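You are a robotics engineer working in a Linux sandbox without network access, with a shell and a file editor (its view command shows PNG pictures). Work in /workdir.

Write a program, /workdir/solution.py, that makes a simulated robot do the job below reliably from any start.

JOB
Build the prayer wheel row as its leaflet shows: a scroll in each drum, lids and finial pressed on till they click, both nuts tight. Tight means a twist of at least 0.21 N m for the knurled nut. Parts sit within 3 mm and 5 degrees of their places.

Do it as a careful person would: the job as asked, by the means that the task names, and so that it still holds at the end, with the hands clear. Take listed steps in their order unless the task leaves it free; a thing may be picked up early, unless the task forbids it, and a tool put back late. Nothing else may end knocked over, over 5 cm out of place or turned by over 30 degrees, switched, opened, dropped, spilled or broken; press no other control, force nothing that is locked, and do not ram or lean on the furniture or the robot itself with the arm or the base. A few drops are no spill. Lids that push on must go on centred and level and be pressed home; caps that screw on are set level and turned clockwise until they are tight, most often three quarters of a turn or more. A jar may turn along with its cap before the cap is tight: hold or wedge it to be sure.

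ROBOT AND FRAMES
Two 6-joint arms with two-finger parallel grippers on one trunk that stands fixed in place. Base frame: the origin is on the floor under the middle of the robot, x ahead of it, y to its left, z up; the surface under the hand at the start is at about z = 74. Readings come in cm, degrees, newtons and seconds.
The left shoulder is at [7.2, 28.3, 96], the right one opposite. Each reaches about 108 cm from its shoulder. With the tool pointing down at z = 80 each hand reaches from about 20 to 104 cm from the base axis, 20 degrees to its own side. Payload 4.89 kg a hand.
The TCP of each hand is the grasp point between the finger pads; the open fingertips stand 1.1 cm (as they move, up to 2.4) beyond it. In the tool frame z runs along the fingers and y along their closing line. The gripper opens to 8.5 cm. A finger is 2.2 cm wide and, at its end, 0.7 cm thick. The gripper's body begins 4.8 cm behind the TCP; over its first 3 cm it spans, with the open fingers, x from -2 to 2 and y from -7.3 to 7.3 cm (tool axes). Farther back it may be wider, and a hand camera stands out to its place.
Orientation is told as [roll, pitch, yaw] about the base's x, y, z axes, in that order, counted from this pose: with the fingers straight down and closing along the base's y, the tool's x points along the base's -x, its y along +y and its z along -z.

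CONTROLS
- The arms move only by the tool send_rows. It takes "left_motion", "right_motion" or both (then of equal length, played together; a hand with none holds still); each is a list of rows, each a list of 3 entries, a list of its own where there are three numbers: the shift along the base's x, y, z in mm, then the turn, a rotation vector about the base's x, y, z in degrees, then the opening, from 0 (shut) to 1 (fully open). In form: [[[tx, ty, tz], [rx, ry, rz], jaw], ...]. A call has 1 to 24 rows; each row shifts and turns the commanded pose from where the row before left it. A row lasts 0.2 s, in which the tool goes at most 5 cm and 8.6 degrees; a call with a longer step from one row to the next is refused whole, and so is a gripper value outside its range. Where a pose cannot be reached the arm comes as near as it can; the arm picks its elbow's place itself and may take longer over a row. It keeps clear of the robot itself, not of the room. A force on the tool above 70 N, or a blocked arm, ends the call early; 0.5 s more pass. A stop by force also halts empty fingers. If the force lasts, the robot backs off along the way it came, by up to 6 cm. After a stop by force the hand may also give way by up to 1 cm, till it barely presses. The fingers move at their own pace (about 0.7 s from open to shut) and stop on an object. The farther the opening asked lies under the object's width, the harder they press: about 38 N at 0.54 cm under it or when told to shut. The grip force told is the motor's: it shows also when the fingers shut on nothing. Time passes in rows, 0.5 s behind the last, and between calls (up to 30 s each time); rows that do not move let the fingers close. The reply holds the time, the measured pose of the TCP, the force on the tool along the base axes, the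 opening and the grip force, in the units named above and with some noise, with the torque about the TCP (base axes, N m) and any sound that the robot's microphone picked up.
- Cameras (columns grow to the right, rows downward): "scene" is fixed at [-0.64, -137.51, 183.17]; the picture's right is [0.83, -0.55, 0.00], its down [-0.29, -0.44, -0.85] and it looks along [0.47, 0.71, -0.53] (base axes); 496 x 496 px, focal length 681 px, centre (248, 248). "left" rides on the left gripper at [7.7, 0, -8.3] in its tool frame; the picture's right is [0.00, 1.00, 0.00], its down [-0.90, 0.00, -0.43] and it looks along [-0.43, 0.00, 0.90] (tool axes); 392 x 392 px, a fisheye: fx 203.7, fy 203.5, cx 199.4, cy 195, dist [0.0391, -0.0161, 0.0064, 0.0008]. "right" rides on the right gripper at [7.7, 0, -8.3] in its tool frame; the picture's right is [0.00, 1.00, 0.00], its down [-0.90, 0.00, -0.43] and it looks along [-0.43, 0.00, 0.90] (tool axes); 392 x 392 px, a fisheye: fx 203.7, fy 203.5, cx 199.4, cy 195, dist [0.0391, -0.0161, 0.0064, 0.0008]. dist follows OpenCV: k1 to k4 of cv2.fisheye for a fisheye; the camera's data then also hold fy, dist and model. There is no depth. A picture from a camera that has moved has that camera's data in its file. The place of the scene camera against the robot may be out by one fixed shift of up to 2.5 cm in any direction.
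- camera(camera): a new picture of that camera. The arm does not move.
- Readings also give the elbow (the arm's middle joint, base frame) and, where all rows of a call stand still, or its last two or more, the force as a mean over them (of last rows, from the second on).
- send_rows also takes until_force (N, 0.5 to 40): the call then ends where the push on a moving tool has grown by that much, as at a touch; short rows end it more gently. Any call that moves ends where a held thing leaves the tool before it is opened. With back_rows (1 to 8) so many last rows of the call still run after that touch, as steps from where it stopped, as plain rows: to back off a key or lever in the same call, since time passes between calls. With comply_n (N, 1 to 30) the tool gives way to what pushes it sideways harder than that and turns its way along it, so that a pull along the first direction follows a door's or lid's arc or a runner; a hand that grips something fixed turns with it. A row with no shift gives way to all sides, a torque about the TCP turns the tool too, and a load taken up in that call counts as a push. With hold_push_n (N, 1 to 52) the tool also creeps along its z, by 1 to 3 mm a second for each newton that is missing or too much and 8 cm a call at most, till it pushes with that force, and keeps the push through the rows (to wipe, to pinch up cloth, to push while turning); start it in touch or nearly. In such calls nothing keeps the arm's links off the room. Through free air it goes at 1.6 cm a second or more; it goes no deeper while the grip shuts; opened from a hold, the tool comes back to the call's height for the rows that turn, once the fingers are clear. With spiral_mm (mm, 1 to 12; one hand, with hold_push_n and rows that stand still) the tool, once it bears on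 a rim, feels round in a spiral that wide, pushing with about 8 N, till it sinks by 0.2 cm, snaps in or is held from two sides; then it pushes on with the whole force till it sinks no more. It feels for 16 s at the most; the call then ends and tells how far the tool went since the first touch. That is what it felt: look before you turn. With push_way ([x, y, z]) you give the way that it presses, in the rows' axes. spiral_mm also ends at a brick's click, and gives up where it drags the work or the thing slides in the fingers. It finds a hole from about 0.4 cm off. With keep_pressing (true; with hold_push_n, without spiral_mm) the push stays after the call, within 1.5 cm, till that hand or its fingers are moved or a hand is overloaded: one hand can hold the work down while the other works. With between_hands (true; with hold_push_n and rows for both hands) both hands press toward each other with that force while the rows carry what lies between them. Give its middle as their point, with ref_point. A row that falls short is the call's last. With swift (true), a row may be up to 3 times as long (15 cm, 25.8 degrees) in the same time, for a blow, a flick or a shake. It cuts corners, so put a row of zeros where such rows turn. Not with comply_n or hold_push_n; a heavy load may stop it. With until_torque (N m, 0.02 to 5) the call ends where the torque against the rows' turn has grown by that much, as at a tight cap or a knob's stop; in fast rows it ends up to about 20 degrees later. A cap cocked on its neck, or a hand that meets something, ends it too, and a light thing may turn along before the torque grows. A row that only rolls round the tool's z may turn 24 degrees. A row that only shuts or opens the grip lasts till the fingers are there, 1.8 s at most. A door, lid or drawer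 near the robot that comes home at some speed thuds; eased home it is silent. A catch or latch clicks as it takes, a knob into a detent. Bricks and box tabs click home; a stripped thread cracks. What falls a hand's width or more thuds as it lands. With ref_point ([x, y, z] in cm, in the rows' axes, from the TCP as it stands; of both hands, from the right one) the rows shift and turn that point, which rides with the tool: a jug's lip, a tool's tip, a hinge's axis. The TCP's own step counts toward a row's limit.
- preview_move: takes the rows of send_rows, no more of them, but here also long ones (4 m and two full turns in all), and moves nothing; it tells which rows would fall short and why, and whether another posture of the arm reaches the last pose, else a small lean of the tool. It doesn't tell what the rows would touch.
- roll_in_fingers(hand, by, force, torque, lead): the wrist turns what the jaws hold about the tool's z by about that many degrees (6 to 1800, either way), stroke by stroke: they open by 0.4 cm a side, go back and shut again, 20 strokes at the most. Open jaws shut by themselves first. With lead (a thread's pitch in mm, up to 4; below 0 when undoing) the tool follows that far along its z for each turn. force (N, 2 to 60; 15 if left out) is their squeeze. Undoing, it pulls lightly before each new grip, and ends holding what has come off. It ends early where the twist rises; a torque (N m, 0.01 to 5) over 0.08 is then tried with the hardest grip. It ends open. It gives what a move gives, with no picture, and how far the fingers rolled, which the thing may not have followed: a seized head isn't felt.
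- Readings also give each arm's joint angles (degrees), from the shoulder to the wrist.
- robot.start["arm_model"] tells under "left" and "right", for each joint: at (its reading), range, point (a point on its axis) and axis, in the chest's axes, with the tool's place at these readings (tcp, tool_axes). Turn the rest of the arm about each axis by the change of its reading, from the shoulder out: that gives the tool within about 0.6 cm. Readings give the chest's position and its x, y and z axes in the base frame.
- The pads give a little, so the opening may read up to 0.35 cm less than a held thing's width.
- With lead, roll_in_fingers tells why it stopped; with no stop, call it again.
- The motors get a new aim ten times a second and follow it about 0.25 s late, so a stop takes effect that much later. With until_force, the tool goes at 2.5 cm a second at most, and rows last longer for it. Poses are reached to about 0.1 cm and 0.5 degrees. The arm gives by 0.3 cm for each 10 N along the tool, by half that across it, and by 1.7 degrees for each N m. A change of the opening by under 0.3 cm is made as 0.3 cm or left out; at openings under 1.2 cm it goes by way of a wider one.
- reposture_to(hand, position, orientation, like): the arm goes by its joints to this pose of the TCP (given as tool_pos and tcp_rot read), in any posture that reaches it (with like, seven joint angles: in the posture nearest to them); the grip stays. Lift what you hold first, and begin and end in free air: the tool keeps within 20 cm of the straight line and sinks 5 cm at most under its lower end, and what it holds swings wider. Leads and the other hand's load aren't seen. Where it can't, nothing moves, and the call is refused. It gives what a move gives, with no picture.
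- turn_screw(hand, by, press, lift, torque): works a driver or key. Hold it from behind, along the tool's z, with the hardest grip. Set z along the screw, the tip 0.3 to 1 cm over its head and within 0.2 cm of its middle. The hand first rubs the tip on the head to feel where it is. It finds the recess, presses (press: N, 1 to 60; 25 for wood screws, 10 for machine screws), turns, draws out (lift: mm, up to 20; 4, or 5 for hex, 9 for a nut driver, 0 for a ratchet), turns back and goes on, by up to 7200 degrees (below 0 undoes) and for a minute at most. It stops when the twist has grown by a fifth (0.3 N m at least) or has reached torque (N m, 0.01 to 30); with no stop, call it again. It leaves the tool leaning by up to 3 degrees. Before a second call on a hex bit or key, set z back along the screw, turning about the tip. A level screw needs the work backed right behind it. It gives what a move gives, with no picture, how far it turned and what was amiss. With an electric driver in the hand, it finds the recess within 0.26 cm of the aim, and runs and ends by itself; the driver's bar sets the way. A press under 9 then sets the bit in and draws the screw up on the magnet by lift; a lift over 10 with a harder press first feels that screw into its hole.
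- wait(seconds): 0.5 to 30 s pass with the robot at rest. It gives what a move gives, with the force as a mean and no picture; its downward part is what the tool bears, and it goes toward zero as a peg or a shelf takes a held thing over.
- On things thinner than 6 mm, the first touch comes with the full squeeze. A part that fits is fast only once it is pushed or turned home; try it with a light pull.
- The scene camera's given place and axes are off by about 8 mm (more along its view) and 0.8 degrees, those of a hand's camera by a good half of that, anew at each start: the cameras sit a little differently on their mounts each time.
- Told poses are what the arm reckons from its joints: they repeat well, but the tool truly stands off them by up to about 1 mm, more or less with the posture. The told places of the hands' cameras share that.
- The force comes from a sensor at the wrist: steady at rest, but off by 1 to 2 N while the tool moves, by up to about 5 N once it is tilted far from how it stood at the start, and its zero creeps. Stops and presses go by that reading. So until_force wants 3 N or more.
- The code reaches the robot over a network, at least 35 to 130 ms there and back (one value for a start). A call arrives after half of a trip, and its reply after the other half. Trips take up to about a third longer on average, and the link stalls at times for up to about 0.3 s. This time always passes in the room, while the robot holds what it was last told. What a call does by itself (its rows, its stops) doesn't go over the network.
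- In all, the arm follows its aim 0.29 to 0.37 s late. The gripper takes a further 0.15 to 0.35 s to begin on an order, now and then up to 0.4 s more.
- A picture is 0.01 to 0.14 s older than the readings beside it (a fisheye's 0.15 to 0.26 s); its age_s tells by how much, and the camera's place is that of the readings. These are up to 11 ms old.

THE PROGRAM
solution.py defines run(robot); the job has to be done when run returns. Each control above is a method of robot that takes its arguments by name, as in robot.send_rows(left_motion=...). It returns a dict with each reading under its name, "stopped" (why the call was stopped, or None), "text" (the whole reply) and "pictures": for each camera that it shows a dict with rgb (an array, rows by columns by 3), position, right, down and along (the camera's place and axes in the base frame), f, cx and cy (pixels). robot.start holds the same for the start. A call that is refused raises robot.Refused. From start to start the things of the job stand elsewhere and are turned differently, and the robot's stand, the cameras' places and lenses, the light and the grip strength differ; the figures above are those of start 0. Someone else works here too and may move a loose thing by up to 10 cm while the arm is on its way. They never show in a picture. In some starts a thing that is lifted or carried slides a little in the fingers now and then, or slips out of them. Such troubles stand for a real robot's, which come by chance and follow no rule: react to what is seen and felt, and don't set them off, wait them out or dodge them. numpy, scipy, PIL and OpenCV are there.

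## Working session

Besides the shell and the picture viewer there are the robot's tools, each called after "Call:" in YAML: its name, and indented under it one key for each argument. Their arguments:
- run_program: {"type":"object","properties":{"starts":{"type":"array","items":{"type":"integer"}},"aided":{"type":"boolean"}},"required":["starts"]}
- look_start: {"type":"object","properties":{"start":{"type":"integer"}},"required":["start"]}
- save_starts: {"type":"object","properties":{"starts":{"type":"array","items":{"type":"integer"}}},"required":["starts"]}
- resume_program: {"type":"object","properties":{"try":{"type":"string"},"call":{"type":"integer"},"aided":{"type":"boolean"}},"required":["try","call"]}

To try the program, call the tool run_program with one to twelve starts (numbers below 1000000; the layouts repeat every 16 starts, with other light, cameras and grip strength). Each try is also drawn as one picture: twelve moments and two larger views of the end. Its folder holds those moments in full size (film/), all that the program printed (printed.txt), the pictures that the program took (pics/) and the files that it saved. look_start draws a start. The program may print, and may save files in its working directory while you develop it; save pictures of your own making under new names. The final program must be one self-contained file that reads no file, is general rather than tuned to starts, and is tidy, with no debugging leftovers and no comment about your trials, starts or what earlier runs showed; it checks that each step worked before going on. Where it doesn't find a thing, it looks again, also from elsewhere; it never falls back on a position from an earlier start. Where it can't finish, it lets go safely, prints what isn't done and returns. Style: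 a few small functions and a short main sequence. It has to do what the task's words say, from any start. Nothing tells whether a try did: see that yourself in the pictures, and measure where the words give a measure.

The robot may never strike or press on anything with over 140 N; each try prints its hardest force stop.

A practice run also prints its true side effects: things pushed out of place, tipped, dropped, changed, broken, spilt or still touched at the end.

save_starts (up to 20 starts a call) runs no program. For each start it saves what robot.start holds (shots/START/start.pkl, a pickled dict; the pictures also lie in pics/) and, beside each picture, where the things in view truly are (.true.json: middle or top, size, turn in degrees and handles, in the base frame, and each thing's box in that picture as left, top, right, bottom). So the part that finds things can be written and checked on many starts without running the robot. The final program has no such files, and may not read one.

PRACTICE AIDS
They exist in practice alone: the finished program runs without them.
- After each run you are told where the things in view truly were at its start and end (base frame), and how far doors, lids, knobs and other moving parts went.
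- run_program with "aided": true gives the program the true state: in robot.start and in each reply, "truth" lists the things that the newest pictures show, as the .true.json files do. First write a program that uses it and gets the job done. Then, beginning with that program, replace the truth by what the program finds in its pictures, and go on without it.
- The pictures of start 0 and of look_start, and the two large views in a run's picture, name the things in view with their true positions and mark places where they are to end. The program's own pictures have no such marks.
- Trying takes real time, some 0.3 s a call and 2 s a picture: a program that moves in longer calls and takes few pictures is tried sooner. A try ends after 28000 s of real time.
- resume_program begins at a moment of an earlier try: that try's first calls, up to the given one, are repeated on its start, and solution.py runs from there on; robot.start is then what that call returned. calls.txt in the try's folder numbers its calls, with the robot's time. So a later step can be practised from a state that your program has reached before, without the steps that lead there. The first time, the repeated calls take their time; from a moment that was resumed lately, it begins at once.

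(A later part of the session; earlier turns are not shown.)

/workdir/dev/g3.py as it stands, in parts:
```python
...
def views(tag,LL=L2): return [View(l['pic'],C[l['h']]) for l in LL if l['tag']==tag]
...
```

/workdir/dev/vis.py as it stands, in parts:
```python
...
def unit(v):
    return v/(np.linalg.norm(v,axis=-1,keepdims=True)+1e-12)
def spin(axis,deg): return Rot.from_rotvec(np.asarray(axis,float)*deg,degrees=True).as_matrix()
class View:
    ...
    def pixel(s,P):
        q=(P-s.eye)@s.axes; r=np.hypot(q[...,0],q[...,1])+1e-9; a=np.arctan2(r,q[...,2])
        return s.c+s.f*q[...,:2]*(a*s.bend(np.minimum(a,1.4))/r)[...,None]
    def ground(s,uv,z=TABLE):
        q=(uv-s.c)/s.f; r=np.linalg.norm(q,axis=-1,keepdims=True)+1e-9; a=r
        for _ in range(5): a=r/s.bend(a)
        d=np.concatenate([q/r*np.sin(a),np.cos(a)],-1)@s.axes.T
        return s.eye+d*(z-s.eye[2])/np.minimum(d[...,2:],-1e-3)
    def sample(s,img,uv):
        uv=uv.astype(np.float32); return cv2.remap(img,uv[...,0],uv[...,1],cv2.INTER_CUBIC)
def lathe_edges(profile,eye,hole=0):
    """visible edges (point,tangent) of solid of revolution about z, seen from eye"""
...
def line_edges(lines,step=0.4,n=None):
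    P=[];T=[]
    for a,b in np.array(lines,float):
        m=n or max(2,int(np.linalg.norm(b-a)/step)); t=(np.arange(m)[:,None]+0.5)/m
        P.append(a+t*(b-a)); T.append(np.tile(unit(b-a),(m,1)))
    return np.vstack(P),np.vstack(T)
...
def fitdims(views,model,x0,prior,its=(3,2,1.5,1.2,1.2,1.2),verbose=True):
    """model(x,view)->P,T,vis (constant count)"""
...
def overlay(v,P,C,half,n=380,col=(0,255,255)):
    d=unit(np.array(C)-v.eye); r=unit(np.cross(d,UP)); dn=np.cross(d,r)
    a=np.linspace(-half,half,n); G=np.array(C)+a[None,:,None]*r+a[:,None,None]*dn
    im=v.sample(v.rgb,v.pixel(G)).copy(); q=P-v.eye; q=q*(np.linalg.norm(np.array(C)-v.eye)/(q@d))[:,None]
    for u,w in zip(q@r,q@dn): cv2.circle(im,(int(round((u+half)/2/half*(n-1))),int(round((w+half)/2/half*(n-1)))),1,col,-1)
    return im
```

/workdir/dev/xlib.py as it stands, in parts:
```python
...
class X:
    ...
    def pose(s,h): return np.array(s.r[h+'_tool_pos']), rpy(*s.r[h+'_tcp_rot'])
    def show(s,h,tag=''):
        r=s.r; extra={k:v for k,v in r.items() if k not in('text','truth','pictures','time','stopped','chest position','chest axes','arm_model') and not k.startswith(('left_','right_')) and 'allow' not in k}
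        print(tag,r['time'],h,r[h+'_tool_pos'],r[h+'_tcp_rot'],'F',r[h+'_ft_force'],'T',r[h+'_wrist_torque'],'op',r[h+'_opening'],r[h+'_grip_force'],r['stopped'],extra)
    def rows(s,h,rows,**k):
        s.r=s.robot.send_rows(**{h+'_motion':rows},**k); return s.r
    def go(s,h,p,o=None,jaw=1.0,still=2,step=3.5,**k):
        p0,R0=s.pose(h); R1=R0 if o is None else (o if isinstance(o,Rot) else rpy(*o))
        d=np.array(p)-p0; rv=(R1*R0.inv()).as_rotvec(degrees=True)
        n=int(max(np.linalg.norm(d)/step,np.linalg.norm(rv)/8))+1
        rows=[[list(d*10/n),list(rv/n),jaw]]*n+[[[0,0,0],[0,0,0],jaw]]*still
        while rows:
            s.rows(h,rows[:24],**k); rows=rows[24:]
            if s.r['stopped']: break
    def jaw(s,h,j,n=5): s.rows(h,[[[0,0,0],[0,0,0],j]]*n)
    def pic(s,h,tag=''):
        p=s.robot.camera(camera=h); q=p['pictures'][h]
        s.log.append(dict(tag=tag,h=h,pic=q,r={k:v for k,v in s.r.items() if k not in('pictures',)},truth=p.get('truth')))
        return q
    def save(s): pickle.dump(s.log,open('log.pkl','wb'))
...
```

View /tmp/a.png

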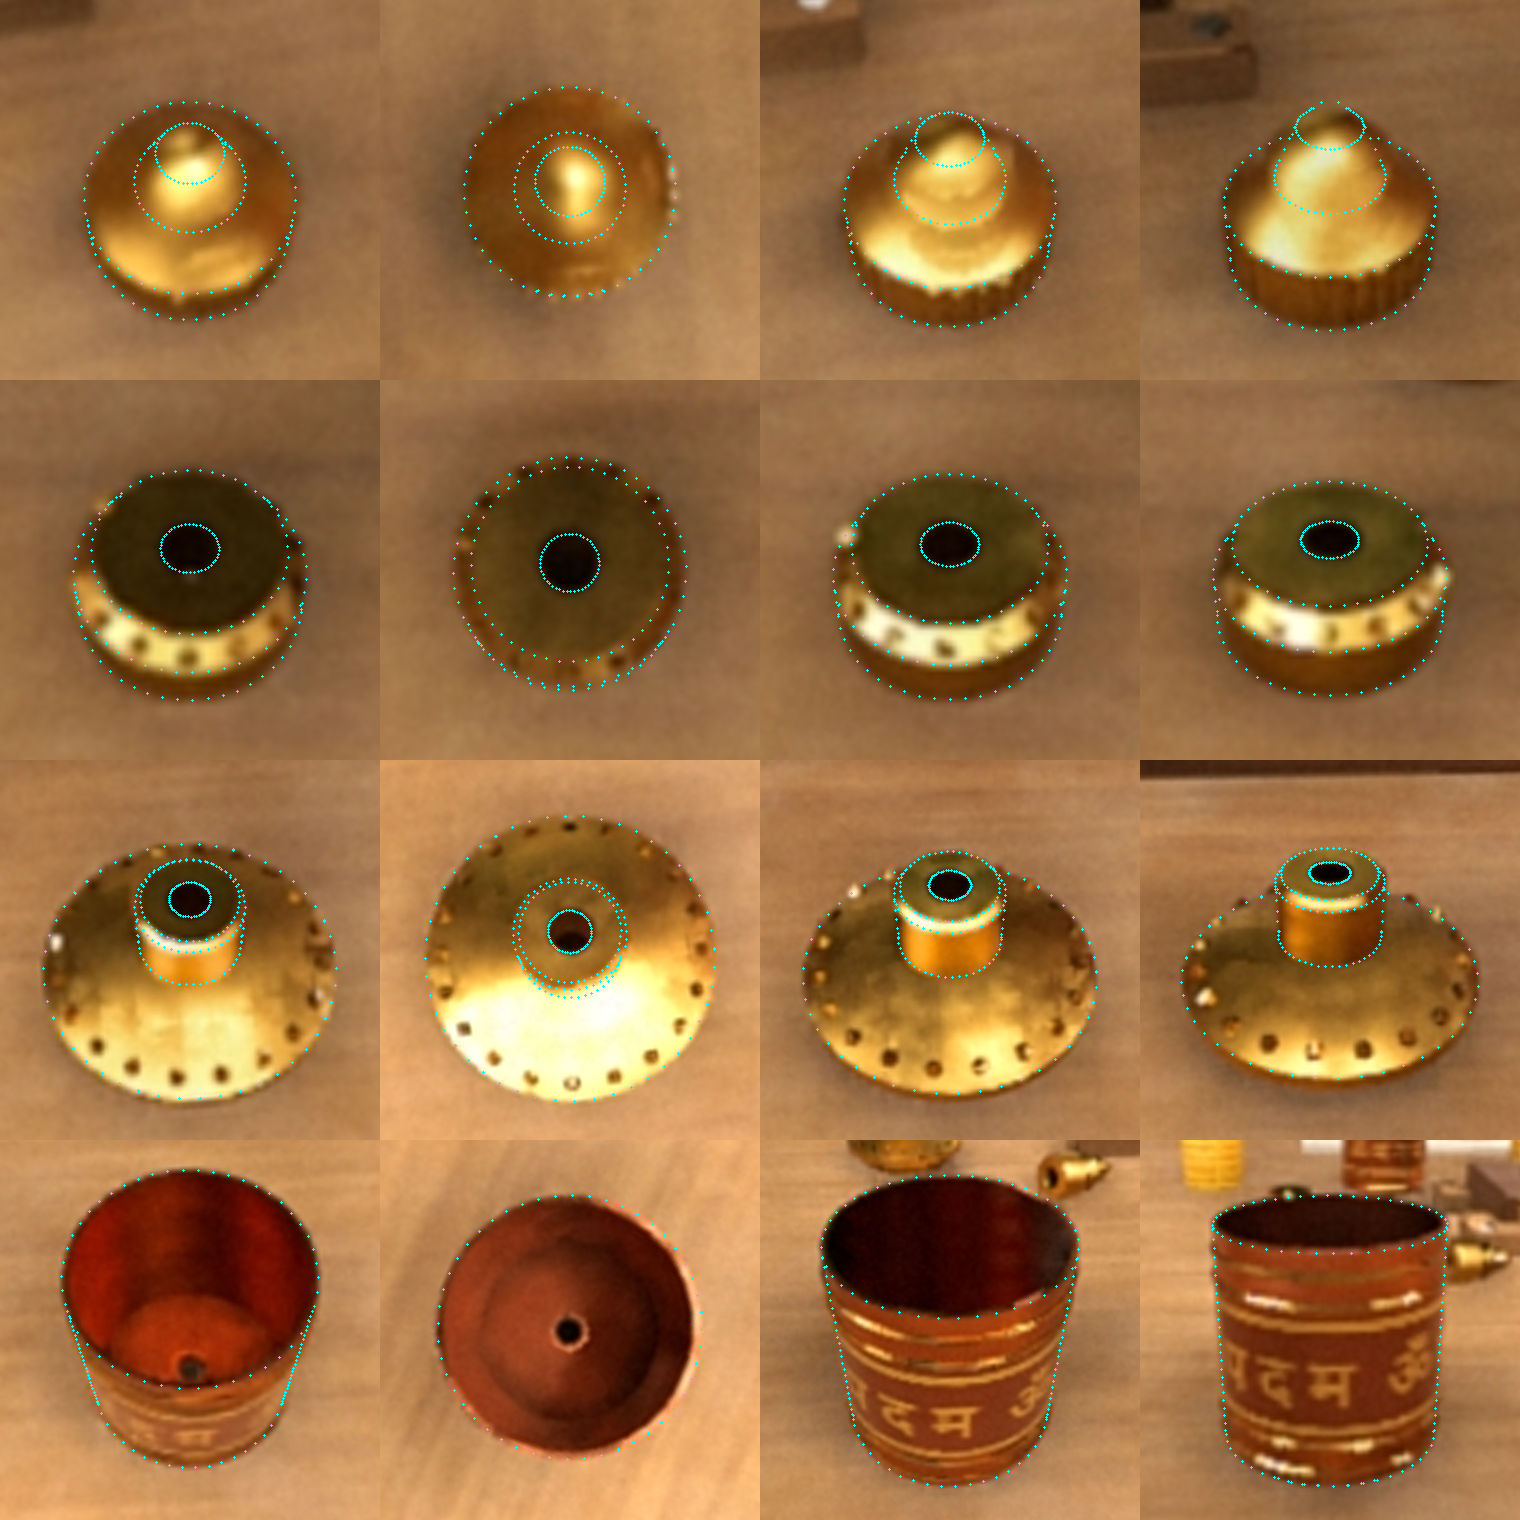

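```bash
cd /workdir/dev; cat > g4.py <<'E'
from g3 import *
def tri(V,uv):
    A=np.zeros((3,3));b=np.zeros(3)
    for v,u in zip(V,uv):
        d=unit(v.ground(np.array(u,float),0)-v.eye); M=np.eye(3)-np.outer(d,d);A+=M;b+=M@v.eye
    return np.linalg.solve(A,b)
def plane(v,O,a,b,ha,hb,res):
    A=np.arange(-ha,ha,res);B=np.arange(-hb,hb,res)
    G=np.array(O)+A[None,:,None]*np.array(a)+B[:,None,None]*np.array(b)
    im=v.sample(v.rgb,v.pixel(G)).copy()
    for k in range(-int(ha),int(ha)+1):
        for j in range(-int(hb),int(hb)+1):
            cv2.circle(im,(int(round((k+ha)/res)),int(round((j+hb)/res))),2 if k%5==0 and j%5==0 else 0,(0,255,255),-1)
    return im
if __name__=='__main__':
    V=views('base'); f=lambda x,y,c,r:(391-(x-510*c)/1.3,391-(y-510*r)/1.3)
    print('tipR',tri([V[0],V[2],V[3]],[f(297,268,0,0),f(1324,296,2,0),f(484,773,0,1)]))
    print('footR',tri([V[0],V[2],V[3]],[f(279,315,0,0),f(1305,419,2,0),f(424,876,0,1)]))
    print('tipL',tri([V[1],V[3],V[10]],[f(527,265,1,0),f(63,775,0,1),f(914,1306,1,2)]))
    print('footL',tri([V[1],V[3],V[10]],[f(603,310,1,0),f(121,885,0,1),f(854,1436,1,2)]))
    print('tipM',tri([V[1],V[2],V[3]],[f(709,277,1,0),f(1074,312,2,0),f(289,798,0,1)]))
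    print('footM',tri([V[1],V[2],V[3]],[f(727,316,1,0),f(1132,408,2,0),f(281,890,0,1)]))
    ims=[plane(V[1],[85.5,-1,76.4],[0,-1,0],[-1,0,0],19,8,0.03),plane(V[3],[85.5,-1,82],[0,-1,0],[0,0,-1],19,8,0.03),plane(views('roof')[4],[87.6,-30,77.6],[np.cos(np.radians(-86)),np.sin(np.radians(-86)),0],[np.sin(np.radians(-86)),-np.cos(np.radians(-86)),0],19,5,0.03)]
    Image.fromarray(np.vstack(ims)).save('/tmp/a.png')
E
python3 g4.py
```

```text
tipR [ 82.95469266 -14.80218013  87.57137964]
footR [ 82.85727703 -14.96898931  76.6642348 ]
tipL [83.06267147 10.67668708 87.61549109]
footL [82.92649666 10.76201619 76.48246426]
tipM [83.147783   -1.9744551  85.98462546]
footM [82.96199727 -2.1319417  76.6000667 ]
```

View /tmp/a.png

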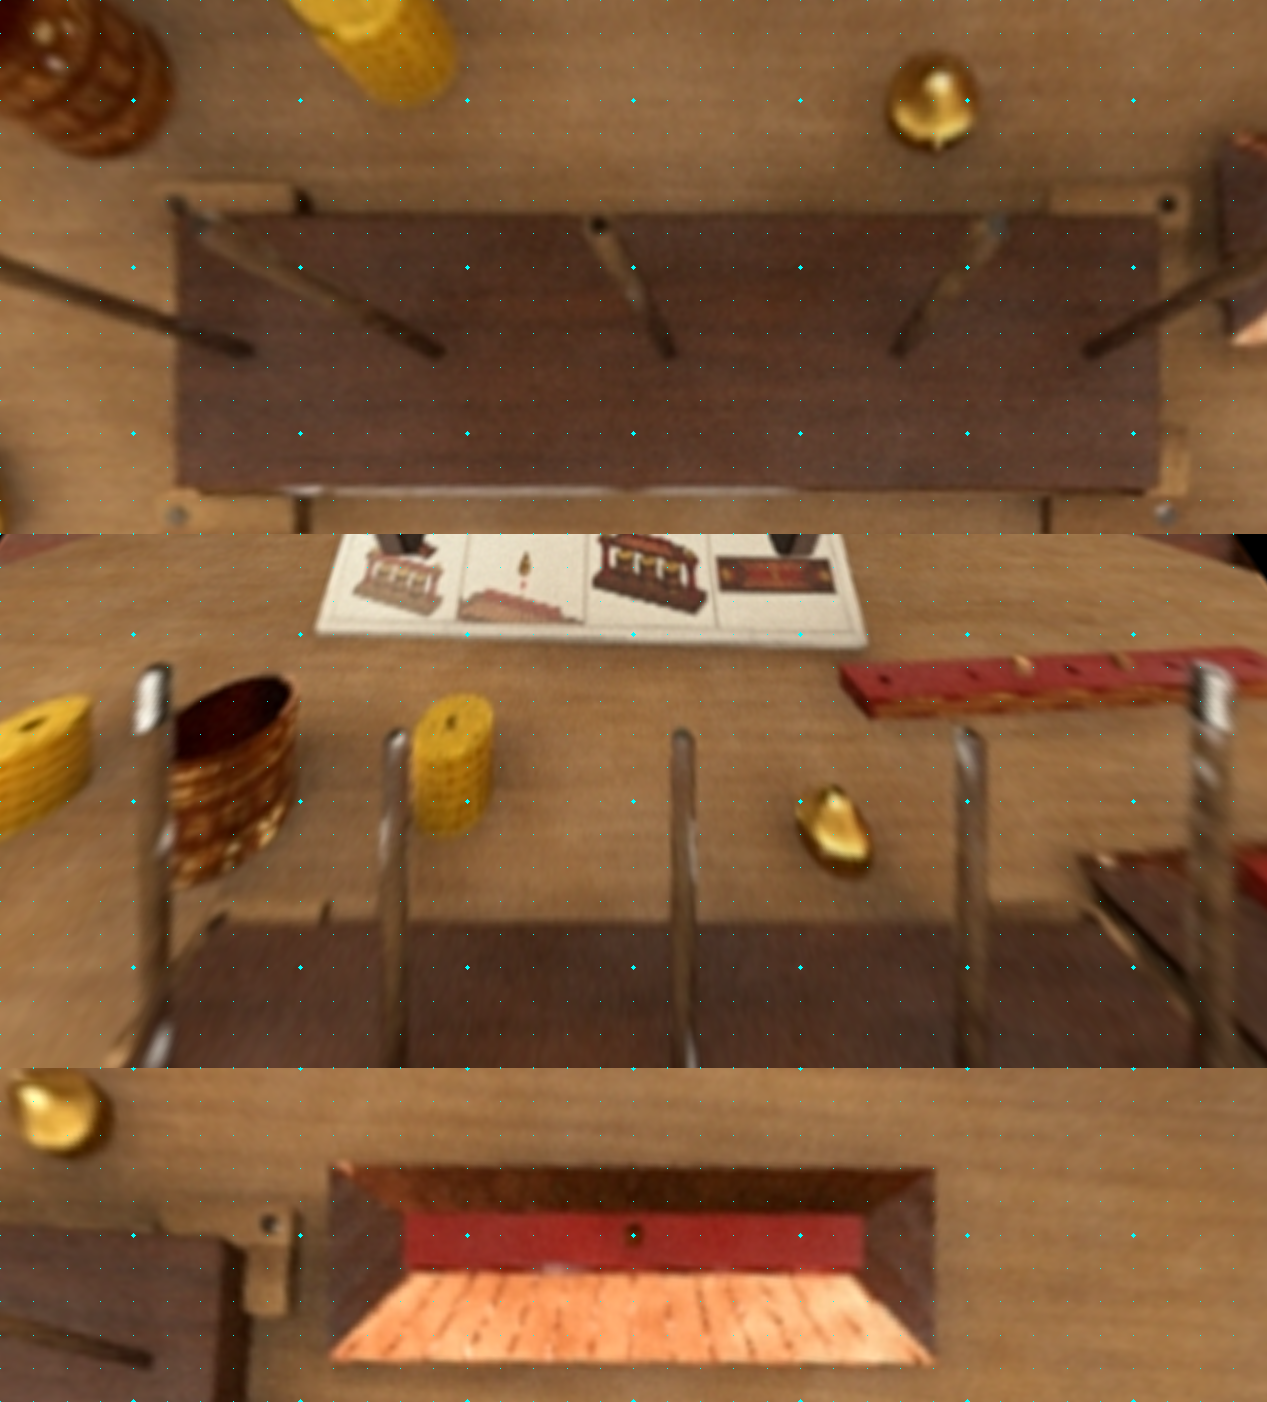

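```bash
cd /workdir/dev; cat > g5.py <<'E'
from g4 import *
np.set_printoptions(suppress=True,linewidth=150)
def rect(l,w,h): 
    c=[(l,w,h),(-l,w,h),(-l,-w,h),(l,-w,h)]; return [(c[i-1],c[i]) for i in range(4)]
def circ(c,r,n=16):
    a=np.linspace(0,2*np.pi,n,endpoint=False); ring=np.stack([np.cos(a),np.sin(a),0*a],1); return np.array(c)+r*ring,np.cross(UP,ring)
def rodl(c,r,h0,h1,eye):
    s=unit(np.cross(UP,eye-c))*r; return [(c+k*s+UP*h0,c+k*s+UP*h1) for k in (1,-1)]
def placed(f):
    def m(x,v):
        R=spin(UP,x[2]); O=np.array([x[0],x[1],TABLE]); P,T,vis=f(x[3:],(v.eye-O)@R); return P@R.T+O,T@R.T,vis
    return m
def base(d,eye):
    l,w,h,a,b,r,t1,t2=d; L=rect(l,w,h)
    P0,T0=line_edges(L,n=30); L=[]; P=[P0];T=[T0]
    for s,t in ((-b,t2),(-a,t1),(0,t1),(a,t1),(b,t2)):
        c=np.array([s,0,0]); L+=rodl(c,r,h+0.3,t-0.6,eye)
        e=unit(eye-c-UP*t); u=unit(np.cross(UP,e)); w_=np.cross(e,u); an=np.radians([50,70,90,110,130])[:,None]
        P.append(c+UP*(t-r)+r*(np.cos(an)*u+np.sin(an)*w_)); T.append(-np.sin(an)*u+np.cos(an)*w_)
    p,t=line_edges(L,n=20); P=np.vstack(P+[p]);T=np.vstack(T+[t])
    return P,T,np.ones(len(P),bool)
def beam(d,eye):
    l,w,h,a,b,r=d; P,T=line_edges(rect(l,w,h),n=30); P=[P];T=[T]
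    for s in (-b,-a,0,a,b):
        p,t=circ([s,0,h],r);P.append(p);T.append(t)
    p,t=line_edges([((-l,np.sign(eye[1])*w,0),(l,np.sign(eye[1])*w,0))],n=30)
    P=np.vstack(P+[p]);return P,np.vstack(T+[t]),np.ones(len(P),bool)
def roof(d,eye):
    l,w,h,l2,w2,h2,h3=d; s=np.sign(eye[1]); P,T=line_edges(rect(l,w,h)+rect(l2,w2,h2)+[((-l2,s*w2,h3),(l2,s*w2,h3))],n=24)
    vis=np.ones(len(P),bool); vis[-24:]=abs(eye[1])>4
    return P,T,vis
ims=[]
def run(name,V,f,x0,pr,half,zc,show):
    m=placed(f); print(name,end=' '); x=fitdims(V,m,x0,pr)
    for i in show:
        P,T,vis=m(x,V[i]); ims.append(overlay(V[i],P[vis],[x[0],x[1],TABLE+zc],half,n=500))
    return x
if __name__=='__main__':
    V=views('base')
    x=run('baseR',V[:8],base,[82.95,-2.1,90,14.8,4.2,2.6,7,12.8,.3,12.1,13.9],[1,1,2]+[.2]*8,17,6,[1,3,2])
    run('baseL',V[8:],base,x,[1,1,2]+[.2]*8,17,6,[])
    for v in V: fitdims([v],placed(base),x,[1,1,2]+[.0001]*8)
    run('beam',views('beam')+views('roof')[:3],beam,[100.3,-30.7,-87,14.8,1.4,1.4,7,12.8,.35],[1,1,2]+[.2]*6,10,1,[0,1,2])
    run('roof',views('roof'),roof,[87.6,-30,-86,10.3,3.3,.3,6.9,.85,3.6,2.7],[1,1,2]+[.2]*7,11,2,[0,2,3])
    Image.fromarray(np.vstack([np.hstack(ims[i:i+3]) for i in range(0,9,3)])).save('/tmp/a.png')
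E
python3 g5.py
```

```text
baseR [83.045 -1.994 89.973 15.006  4.214  2.062  7.001 12.784  0.274 12.207 13.817] n 2144 med 0.3
baseL [83.035 -1.916 90.013 14.866  4.188  2.302  6.952 12.721  0.288 12.132 13.705] n 802 med 0.31
[83.013 -1.978 89.968 15.006  4.214  2.062  7.001 12.784  0.274 12.207 13.817] n 287 med 0.28
[83.043 -1.985 89.952 15.006  4.214  2.062  7.001 12.784  0.274 12.207 13.817] n 311 med 0.3
[83.041 -2.016 90.023 15.006  4.214  2.062  7.001 12.784  0.274 12.207 13.817] n 233 med 0.22
[83.075 -2.    90.028 15.006  4.214  2.062  7.001 12.784  0.274 12.207 13.817] n 306 med 0.3
[83.037 -2.004 90.01  15.006  4.214  2.062  7.001 12.784  0.274 12.207 13.817] n 299 med 0.29
[83.058 -1.978 89.932 15.006  4.214  2.062  7.001 12.784  0.274 12.207 13.817] n 225 med 0.21
[83.026 -2.03  89.8   15.006  4.214  2.062  7.001 12.784  0.274 12.207 13.817] n 205 med 0.29
[83.098 -1.99  90.15  15.006  4.214  2.062  7.001 12.784  0.274 12.207 13.817] n 288 med 0.28
[83.002 -1.747 90.513 15.006  4.214  2.062  7.001 12.784  0.274 12.207 13.817] n 192 med 0.39
[83.097 -1.985 90.011 15.006  4.214  2.062  7.001 12.784  0.274 12.207 13.817] n 270 med 0.31
[83.065 -2.116 89.571 15.006  4.214  2.062  7.001 12.784  0.274 12.207 13.817] n 161 med 0.33
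[83.008 -1.987 89.745 15.006  4.214  2.062  7.001 12.784  0.274 12.207 13.817] n 176 med 0.29
beam [100.219 -30.72  -86.589  14.738   1.445   1.239   6.993  12.779   0.32 ] n 1030 med 0.22
roof [ 87.586 -29.997 -86.292  10.276   3.297   0.757   6.994   0.802   3.281   2.33 ] n 963 med 0.2
```

View /tmp/a.png

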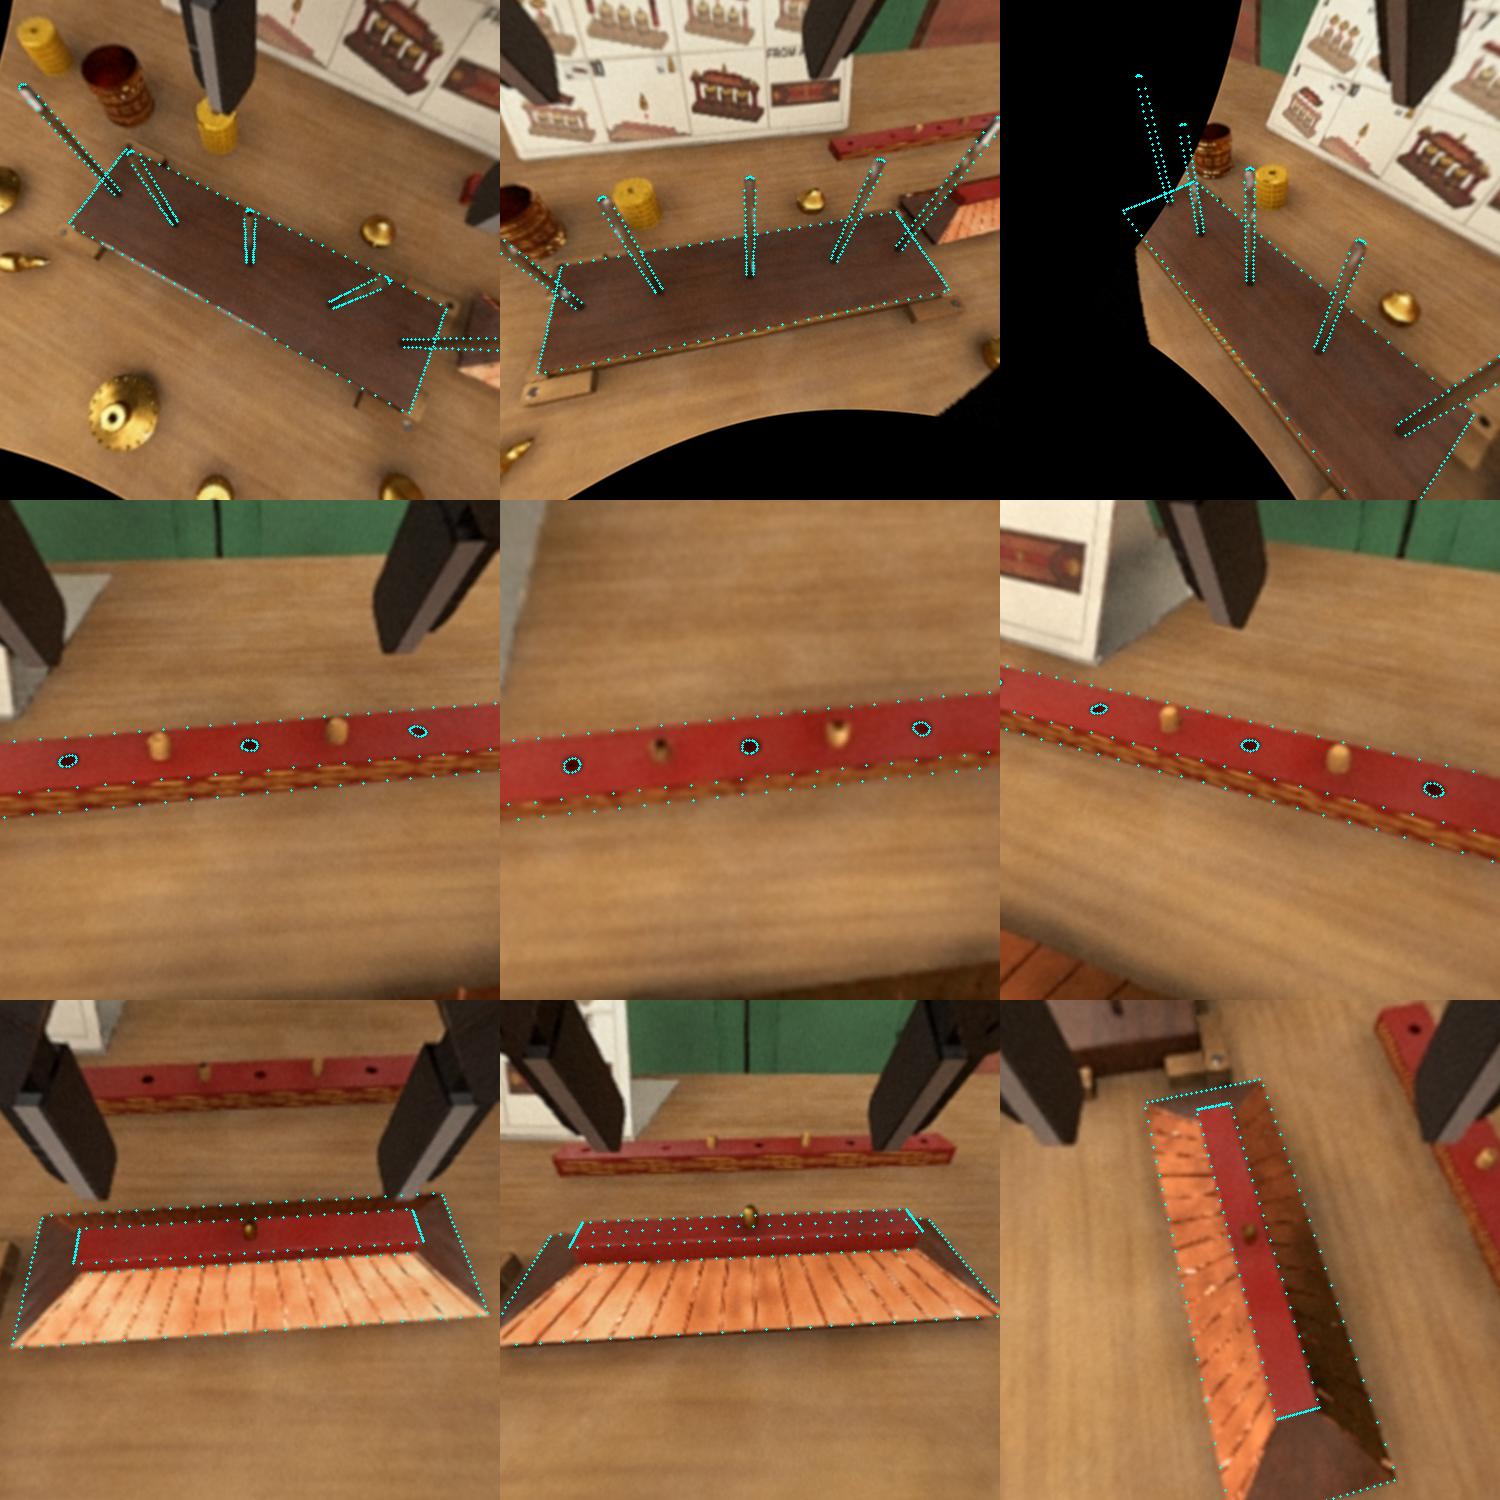

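```bash
cd /workdir/dev; cat > g6.py <<'E'
from g5 import *
V=views('finial'); f=lambda x,y,c:(x-380*c,y)
v=V[1]; a=np.radians(-65)
ims=[plane(v,[74.7,15.2,74.9],[np.cos(a),np.sin(a),0],[np.sin(a),-np.cos(a),0],3,3,0.012) for v in V]
VP=views('post')
ims2=[plane(v,[59.6,-30.5,78.5],[0,-1,0],[0,0,-1],5,5,0.02) for v in VP[1:]]+[plane(views('roof')[2],[87.6,-30,77],[0,-1,0],[0,0,-1],3,3,0.012)]
Image.fromarray(np.vstack([np.hstack(ims),np.hstack(ims2)])).save('/tmp/a.png')
E
python3 g6.py
```

```text
(no output)
```

View /tmp/a.png

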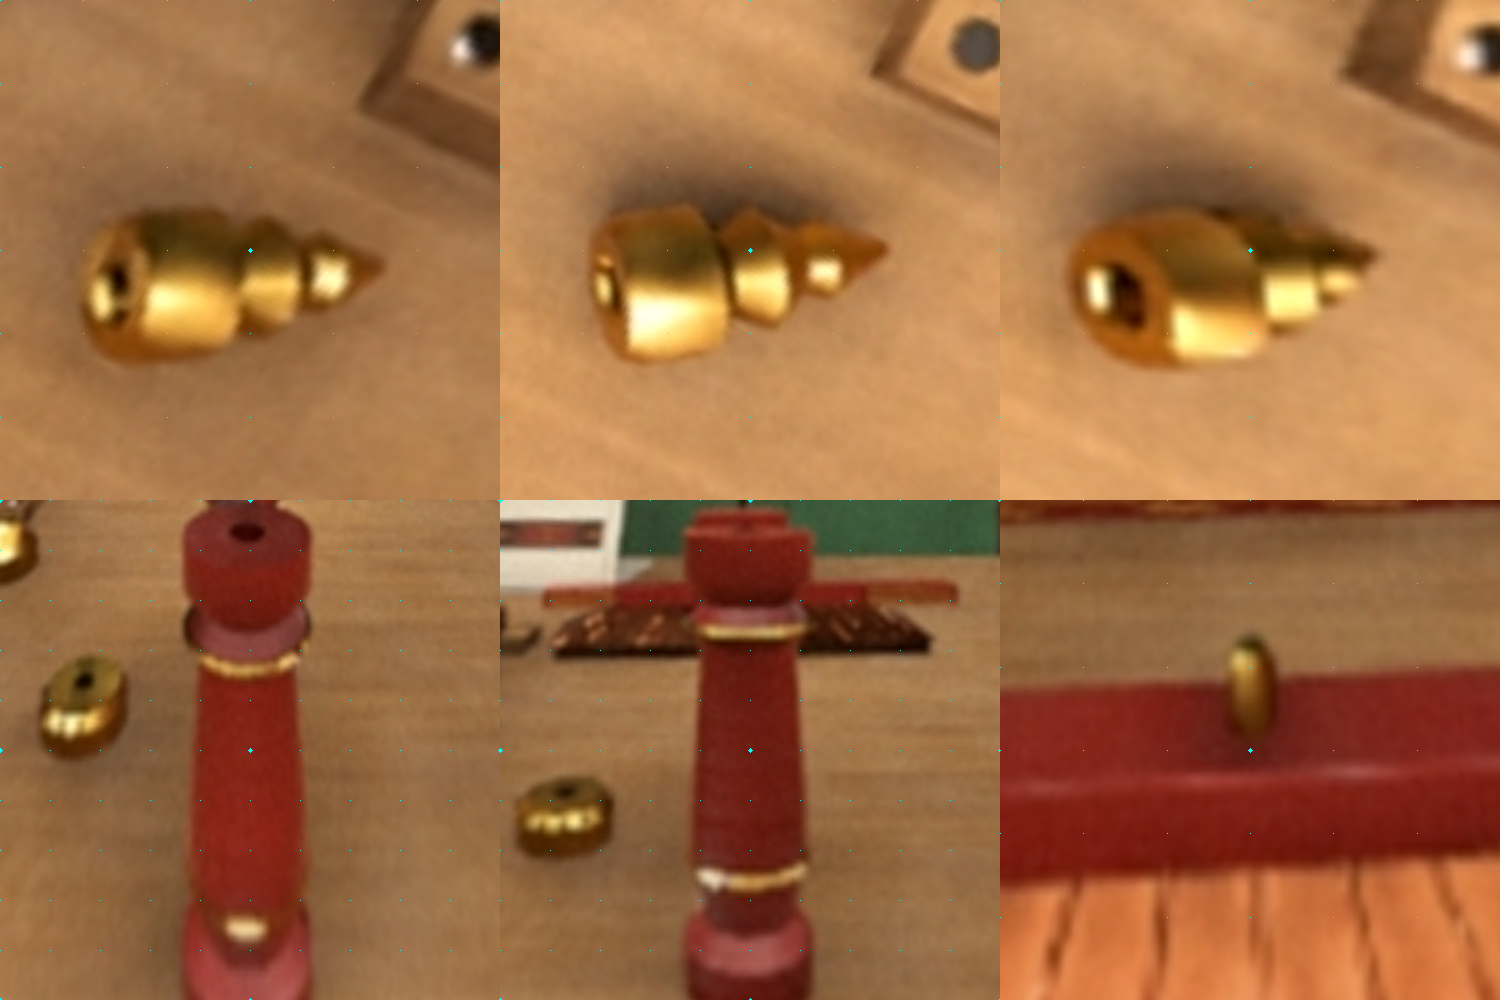

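```bash
cd /workdir/dev; cat > g7.py <<'E'
from g5 import *
V=views('finial')
def m(x,v):
    R=spin(UP,x[2])@spin([0,1,0],90+x[3]); O=np.array([x[0],x[1],TABLE+x[4]]); d=x[5:]
    prof=[(d[0],0),(d[1],.15),(d[1],d[2]),(.45,1.45),(d[3],d[4]),(.35,2.3),(d[5],d[6]),(0.02,d[7])]
    P,T,vis=lathe_edges(prof,(v.eye-O)@R,0); return P@R.T+O,T@R.T,vis
a=np.radians(-65); c=np.array([74.7,15.2])+(-1.75)*np.array([np.cos(a),np.sin(a)])+0.42*np.array([np.sin(a),-np.cos(a)])
x=fitdims(V,m,[*c,-58,0,.9,.8,.9,1.2,.7,1.9,.5,2.65,3.5],[1,1,10,5,.1]+[.1]*8)
ims=[]
for v in V:
    P,T,vis=m(x,v); ims.append(overlay(v,P[vis],[74.5,15,74.9],2.5,n=500))
Image.fromarray(np.hstack(ims)).save('/tmp/a.png')
E
python3 g7.py
cd ..; cat > dev/e3.py <<'E'
def run(robot):
    x=X(robot); h='right'; B=np.array([83.0,-2.0])
    x.go('left',[45,50,110],[0,0,0])
    def tip(w): return 2.4
    def pick(P,z,yaw,op=0.6,j=0.0):
        x.go(h,[*P,95],[0,0,yaw],jaw=op); x.go(h,[*P,z+2],[0,0,yaw],jaw=op); x.go(h,[*P,z],[0,0,yaw],jaw=op); x.show(h,'at')
        x.jaw(h,j,6); x.show(h,'shut'); x.pic(h,'held')
        x.go(h,[*P,z+1],jaw=j); x.show(h,'up'); x.go(h,[*P,95],jaw=j)
    # closed fingertips on the table
    x.go(h,[70,-45,85],[0,0,0],jaw=0)
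    for j in (0,0.2,0.33,0.6,1.0):
        x.go(h,[70,-45,78],[0,0,0],jaw=j,still=5); x.show(h,'jaw%.2f'%j); x.pic(h,'jaw')
        x.rows(h,[[[0,0,-2],[0,0,0],j]]*20,until_force=4); x.show(h,'touch')
        x.go(h,[70,-45,78],jaw=j)
    for P,dy,err in (([67.2,-7.8],0,0.0),([66.9,-17.0],7,0.15),([65.6,-25.4],-7,0.3)):
        pick(P,76.5,70)
        T=B+[err,dy]
        x.go(h,[*T,90],[0,0,70],jaw=0); x.go(h,[*T,89.3],[0,0,70],jaw=0); x.show(h,'over'); x.pic(h,'over')
        x.rows(h,[[[0,0,-2],[0,0,0],0]]*20,until_force=5); x.show(h,'down')
        if x.r['stopped']:
            x.rows(h,[[[0,0,0],[0,0,0],0]]*4,hold_push_n=8,spiral_mm=4); x.show(h,'spiral'); print(x.r['text'])
        else:
            x.rows(h,[[[0,0,-2],[0,0,0],0]]*24,until_force=5); x.show(h,'down2')
        x.pic(h,'in')
        x.rows(h,[[[0,0,3],[0,0,0],0]]); x.jaw(h,0.5); x.show(h,'open'); p,_=x.pose(h); x.go(h,[p[0],p[1],95],jaw=.5); x.pic(h,'done')
    x.save()
E
cat dev/xlib.py dev/e3.py > solution.py
```

```text
[ 73.463  16.525 -55.074   0.962   0.929   0.762   0.851   1.214   0.61    2.001   0.413   2.675   3.502] n 526 med 0.34
```

Call:
run_program:
  starts: [3]

```text
start 3: the program ran to its end; ended at 136 s after 73 calls; force stops 0; side effects: none; picture: runs/006_start3/film.png
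truly, at the start (base frame, cm): bearing collar middle [67.2, -7.8, 74.6], turned 152.0 degrees; copper drum middle [63.1, 21.0, 76.6], turned -73.0 degrees; prayer scroll middle [93.5, 7.1, 75.9], turned -44.0 degrees; bearing collar middle [66.9, -17.0, 74.6], turned 152.0 degrees; copper drum middle [92.2, 17.0, 76.6], turned -155.0 degrees; prayer scroll middle [93.3, 27.5, 75.9], turned 14.0 degrees; bearing collar middle [65.6, -25.4, 74.6], turned 13.0 degrees; copper drum middle [91.9, 44.2, 76.6], turned 95.0 degrees; prayer scroll middle [65.1, 34.5, 75.9], turned 147.0 degrees; turned post middle [59.6, -30.5, 78.5], turned -151.0 degrees; turned post middle [65.4, -30.3, 78.5], turned -175.0 degrees; top beam middle [100.3, -30.7, 75.1], turned -87.0 degrees; ridged roof middle [87.6, -30.0, 76.2], turned -86.0 degrees; drum lid middle [80.9, 37.4, 75.4], turned -176.0 degrees; drum lid middle [68.9, 1.0, 75.4], turned -135.0 degrees; drum lid middle [78.1, 22.3, 75.4], turned 72.0 degrees
truly, at the end (base frame, cm): bearing collar middle [83.0, -2.1, 77.0], turned 136.0 degrees; copper drum middle [63.1, 21.0, 76.6], turned -73.0 degrees; prayer scroll middle [93.5, 7.1, 75.9], turned -44.0 degrees; bearing collar middle [83.0, 5.0, 77.0], turned 138.0 degrees; copper drum middle [92.2, 17.0, 76.6], turned -155.0 degrees; prayer scroll middle [93.3, 27.5, 75.9], turned 14.0 degrees; bearing collar middle [83.0, -9.1, 77.0], turned 9.0 degrees; prayer scroll middle [65.1, 34.5, 75.9], turned 147.0 degrees; turned post middle [59.6, -30.5, 78.5], turned -151.0 degrees; turned post middle [65.4, -30.3, 78.5], turned -175.0 degrees; top beam middle [100.3, -30.7, 75.1], turned -87.0 degrees; ridged roof middle [87.6, -30.0, 76.2], turned -86.0 degrees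; drum lid middle [80.9, 37.4, 75.4], turned -176.0 degrees; drum lid middle [68.9, 1.0, 75.4], turned -135.0 degrees; drum lid middle [78.1, 22.3, 75.4], turned 72.0 degrees; knurled nut middle [73.5, -19.2, 75.2], turned -114.0 degrees
0.02, 0.02, 0.0] op 4.32 0.1 None {}
at 112.0 right [65.57, -25.39, 76.45] [0.1, 0.1, 69.8] F [0.2, -0.8, 0.7] T [0.11, 0.01, 0.02] op 5.12 0.0 None {}
shut 114.4 right [65.57, -25.4, 76.47] [0.1, 0.1, 69.8] F [0.0, -0.5, 1.1] T [0.06, -0.03, 0.02] op 2.72 40.1 None {}
up 115.8 right [65.61, -25.3, 77.51] [0.1, 0.1, 69.8] F [-0.1, -0.5, -0.4] T [0.06, -0.02, 0.0] op 2.72 39.6 None {}
over 121.8 right [83.31, -8.99, 89.33] [0.2, -0.1, 69.7] F [0.0, -0.3, 0.6] T [0.05, -0.02, 0.01] op 2.72 39.6 None {}
down 123.7 right [83.3, -8.96, 88.68] [0.2, -0.1, 69.7] F [-1.2, -0.3, 0.7] T [0.05, -0.04, 0.01] op 2.59 39.8 stopped in row 6 (right hand): the force on the tool changed by as much as was asked; the commanded pose now lies on the row's line, as far along as the tool got {'stopped in row 6 (right hand)': "the force on the tool changed by as much as was asked; the commanded pose now lies on the row's line, as far along as the tool got"}
spiral 130.6 right [83.1, -8.92, 81.39] [0.0, -0.1, 69.7] F [0.3, -0.7, 1.3] T [0.1, 0.01, 0.03] op 2.59 39.7 stopped in row 4 (right hand): it sank and bears again, or is held from two sides; the commanded pose is now the measured one {'the right tool went since the first touch': [-0.16, 0.04, -7.29], 'stopped in row 4 (right hand)': 'it sank and bears again, or is held from two sides; the commanded pose is now the measured one'}
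time: 130.6
left_tool_pos: [44.95, 49.97, 110.02]
left_tcp_rot: [-0.1, 0.0, 0.0]
left_ft_force: [0.3, 0.3, 0.6]
left_mean force: [0.64, 0.13, 0.29]
left_wrist_torque: [-0.04, 0.04, 0.0]
left_opening: 8.51
left_grip_force: 0.2
left_joint angles: [-31.3, -15.9, 0.0, 109.8, 93.8, 90.0, -31.2]
left_elbow: [-3.62, 35.41, 136.88]
right_tool_pos: [83.1, -8.92, 81.39]
right_tcp_rot: [0.0, -0.1, 69.7]
right_ft_force: [0.3, -0.7, 1.3]
right_mean force: [-0.89, -0.72, 2.26]
right_wrist_torque: [0.1, 0.01, 0.03]
right_opening: 2.59
right_grip_force: 39.7
right_joint angles: [14.0, 57.6, 0.0, 52.1, 109.7, 89.9, -55.8]
right_elbow: [40.71, -32.59, 118.8]
right joints allow a turn about the tool's z of: [230.0, -120.0]
the right tool went since the first touch: [-0.16, 0.04, -7.29]
chest position: [0.01, -0.0, 96.0]
chest axes: [[1.0, 0.0, 0.0], [0.0, 1.0, 0.0], [0.0, 0.0, 1.0]]
stopped in row 4 (right hand): it sank and bears again, or is held from two sides; the commanded pose is now the measured one
open 133.6 right [83.1, -8.93, 81.68] [0.0, -0.1, 69.7] F [0.1, -0.6, 0.4] T [0.09, 0.01, 0.0] op 4.19 0.1 None {}
```

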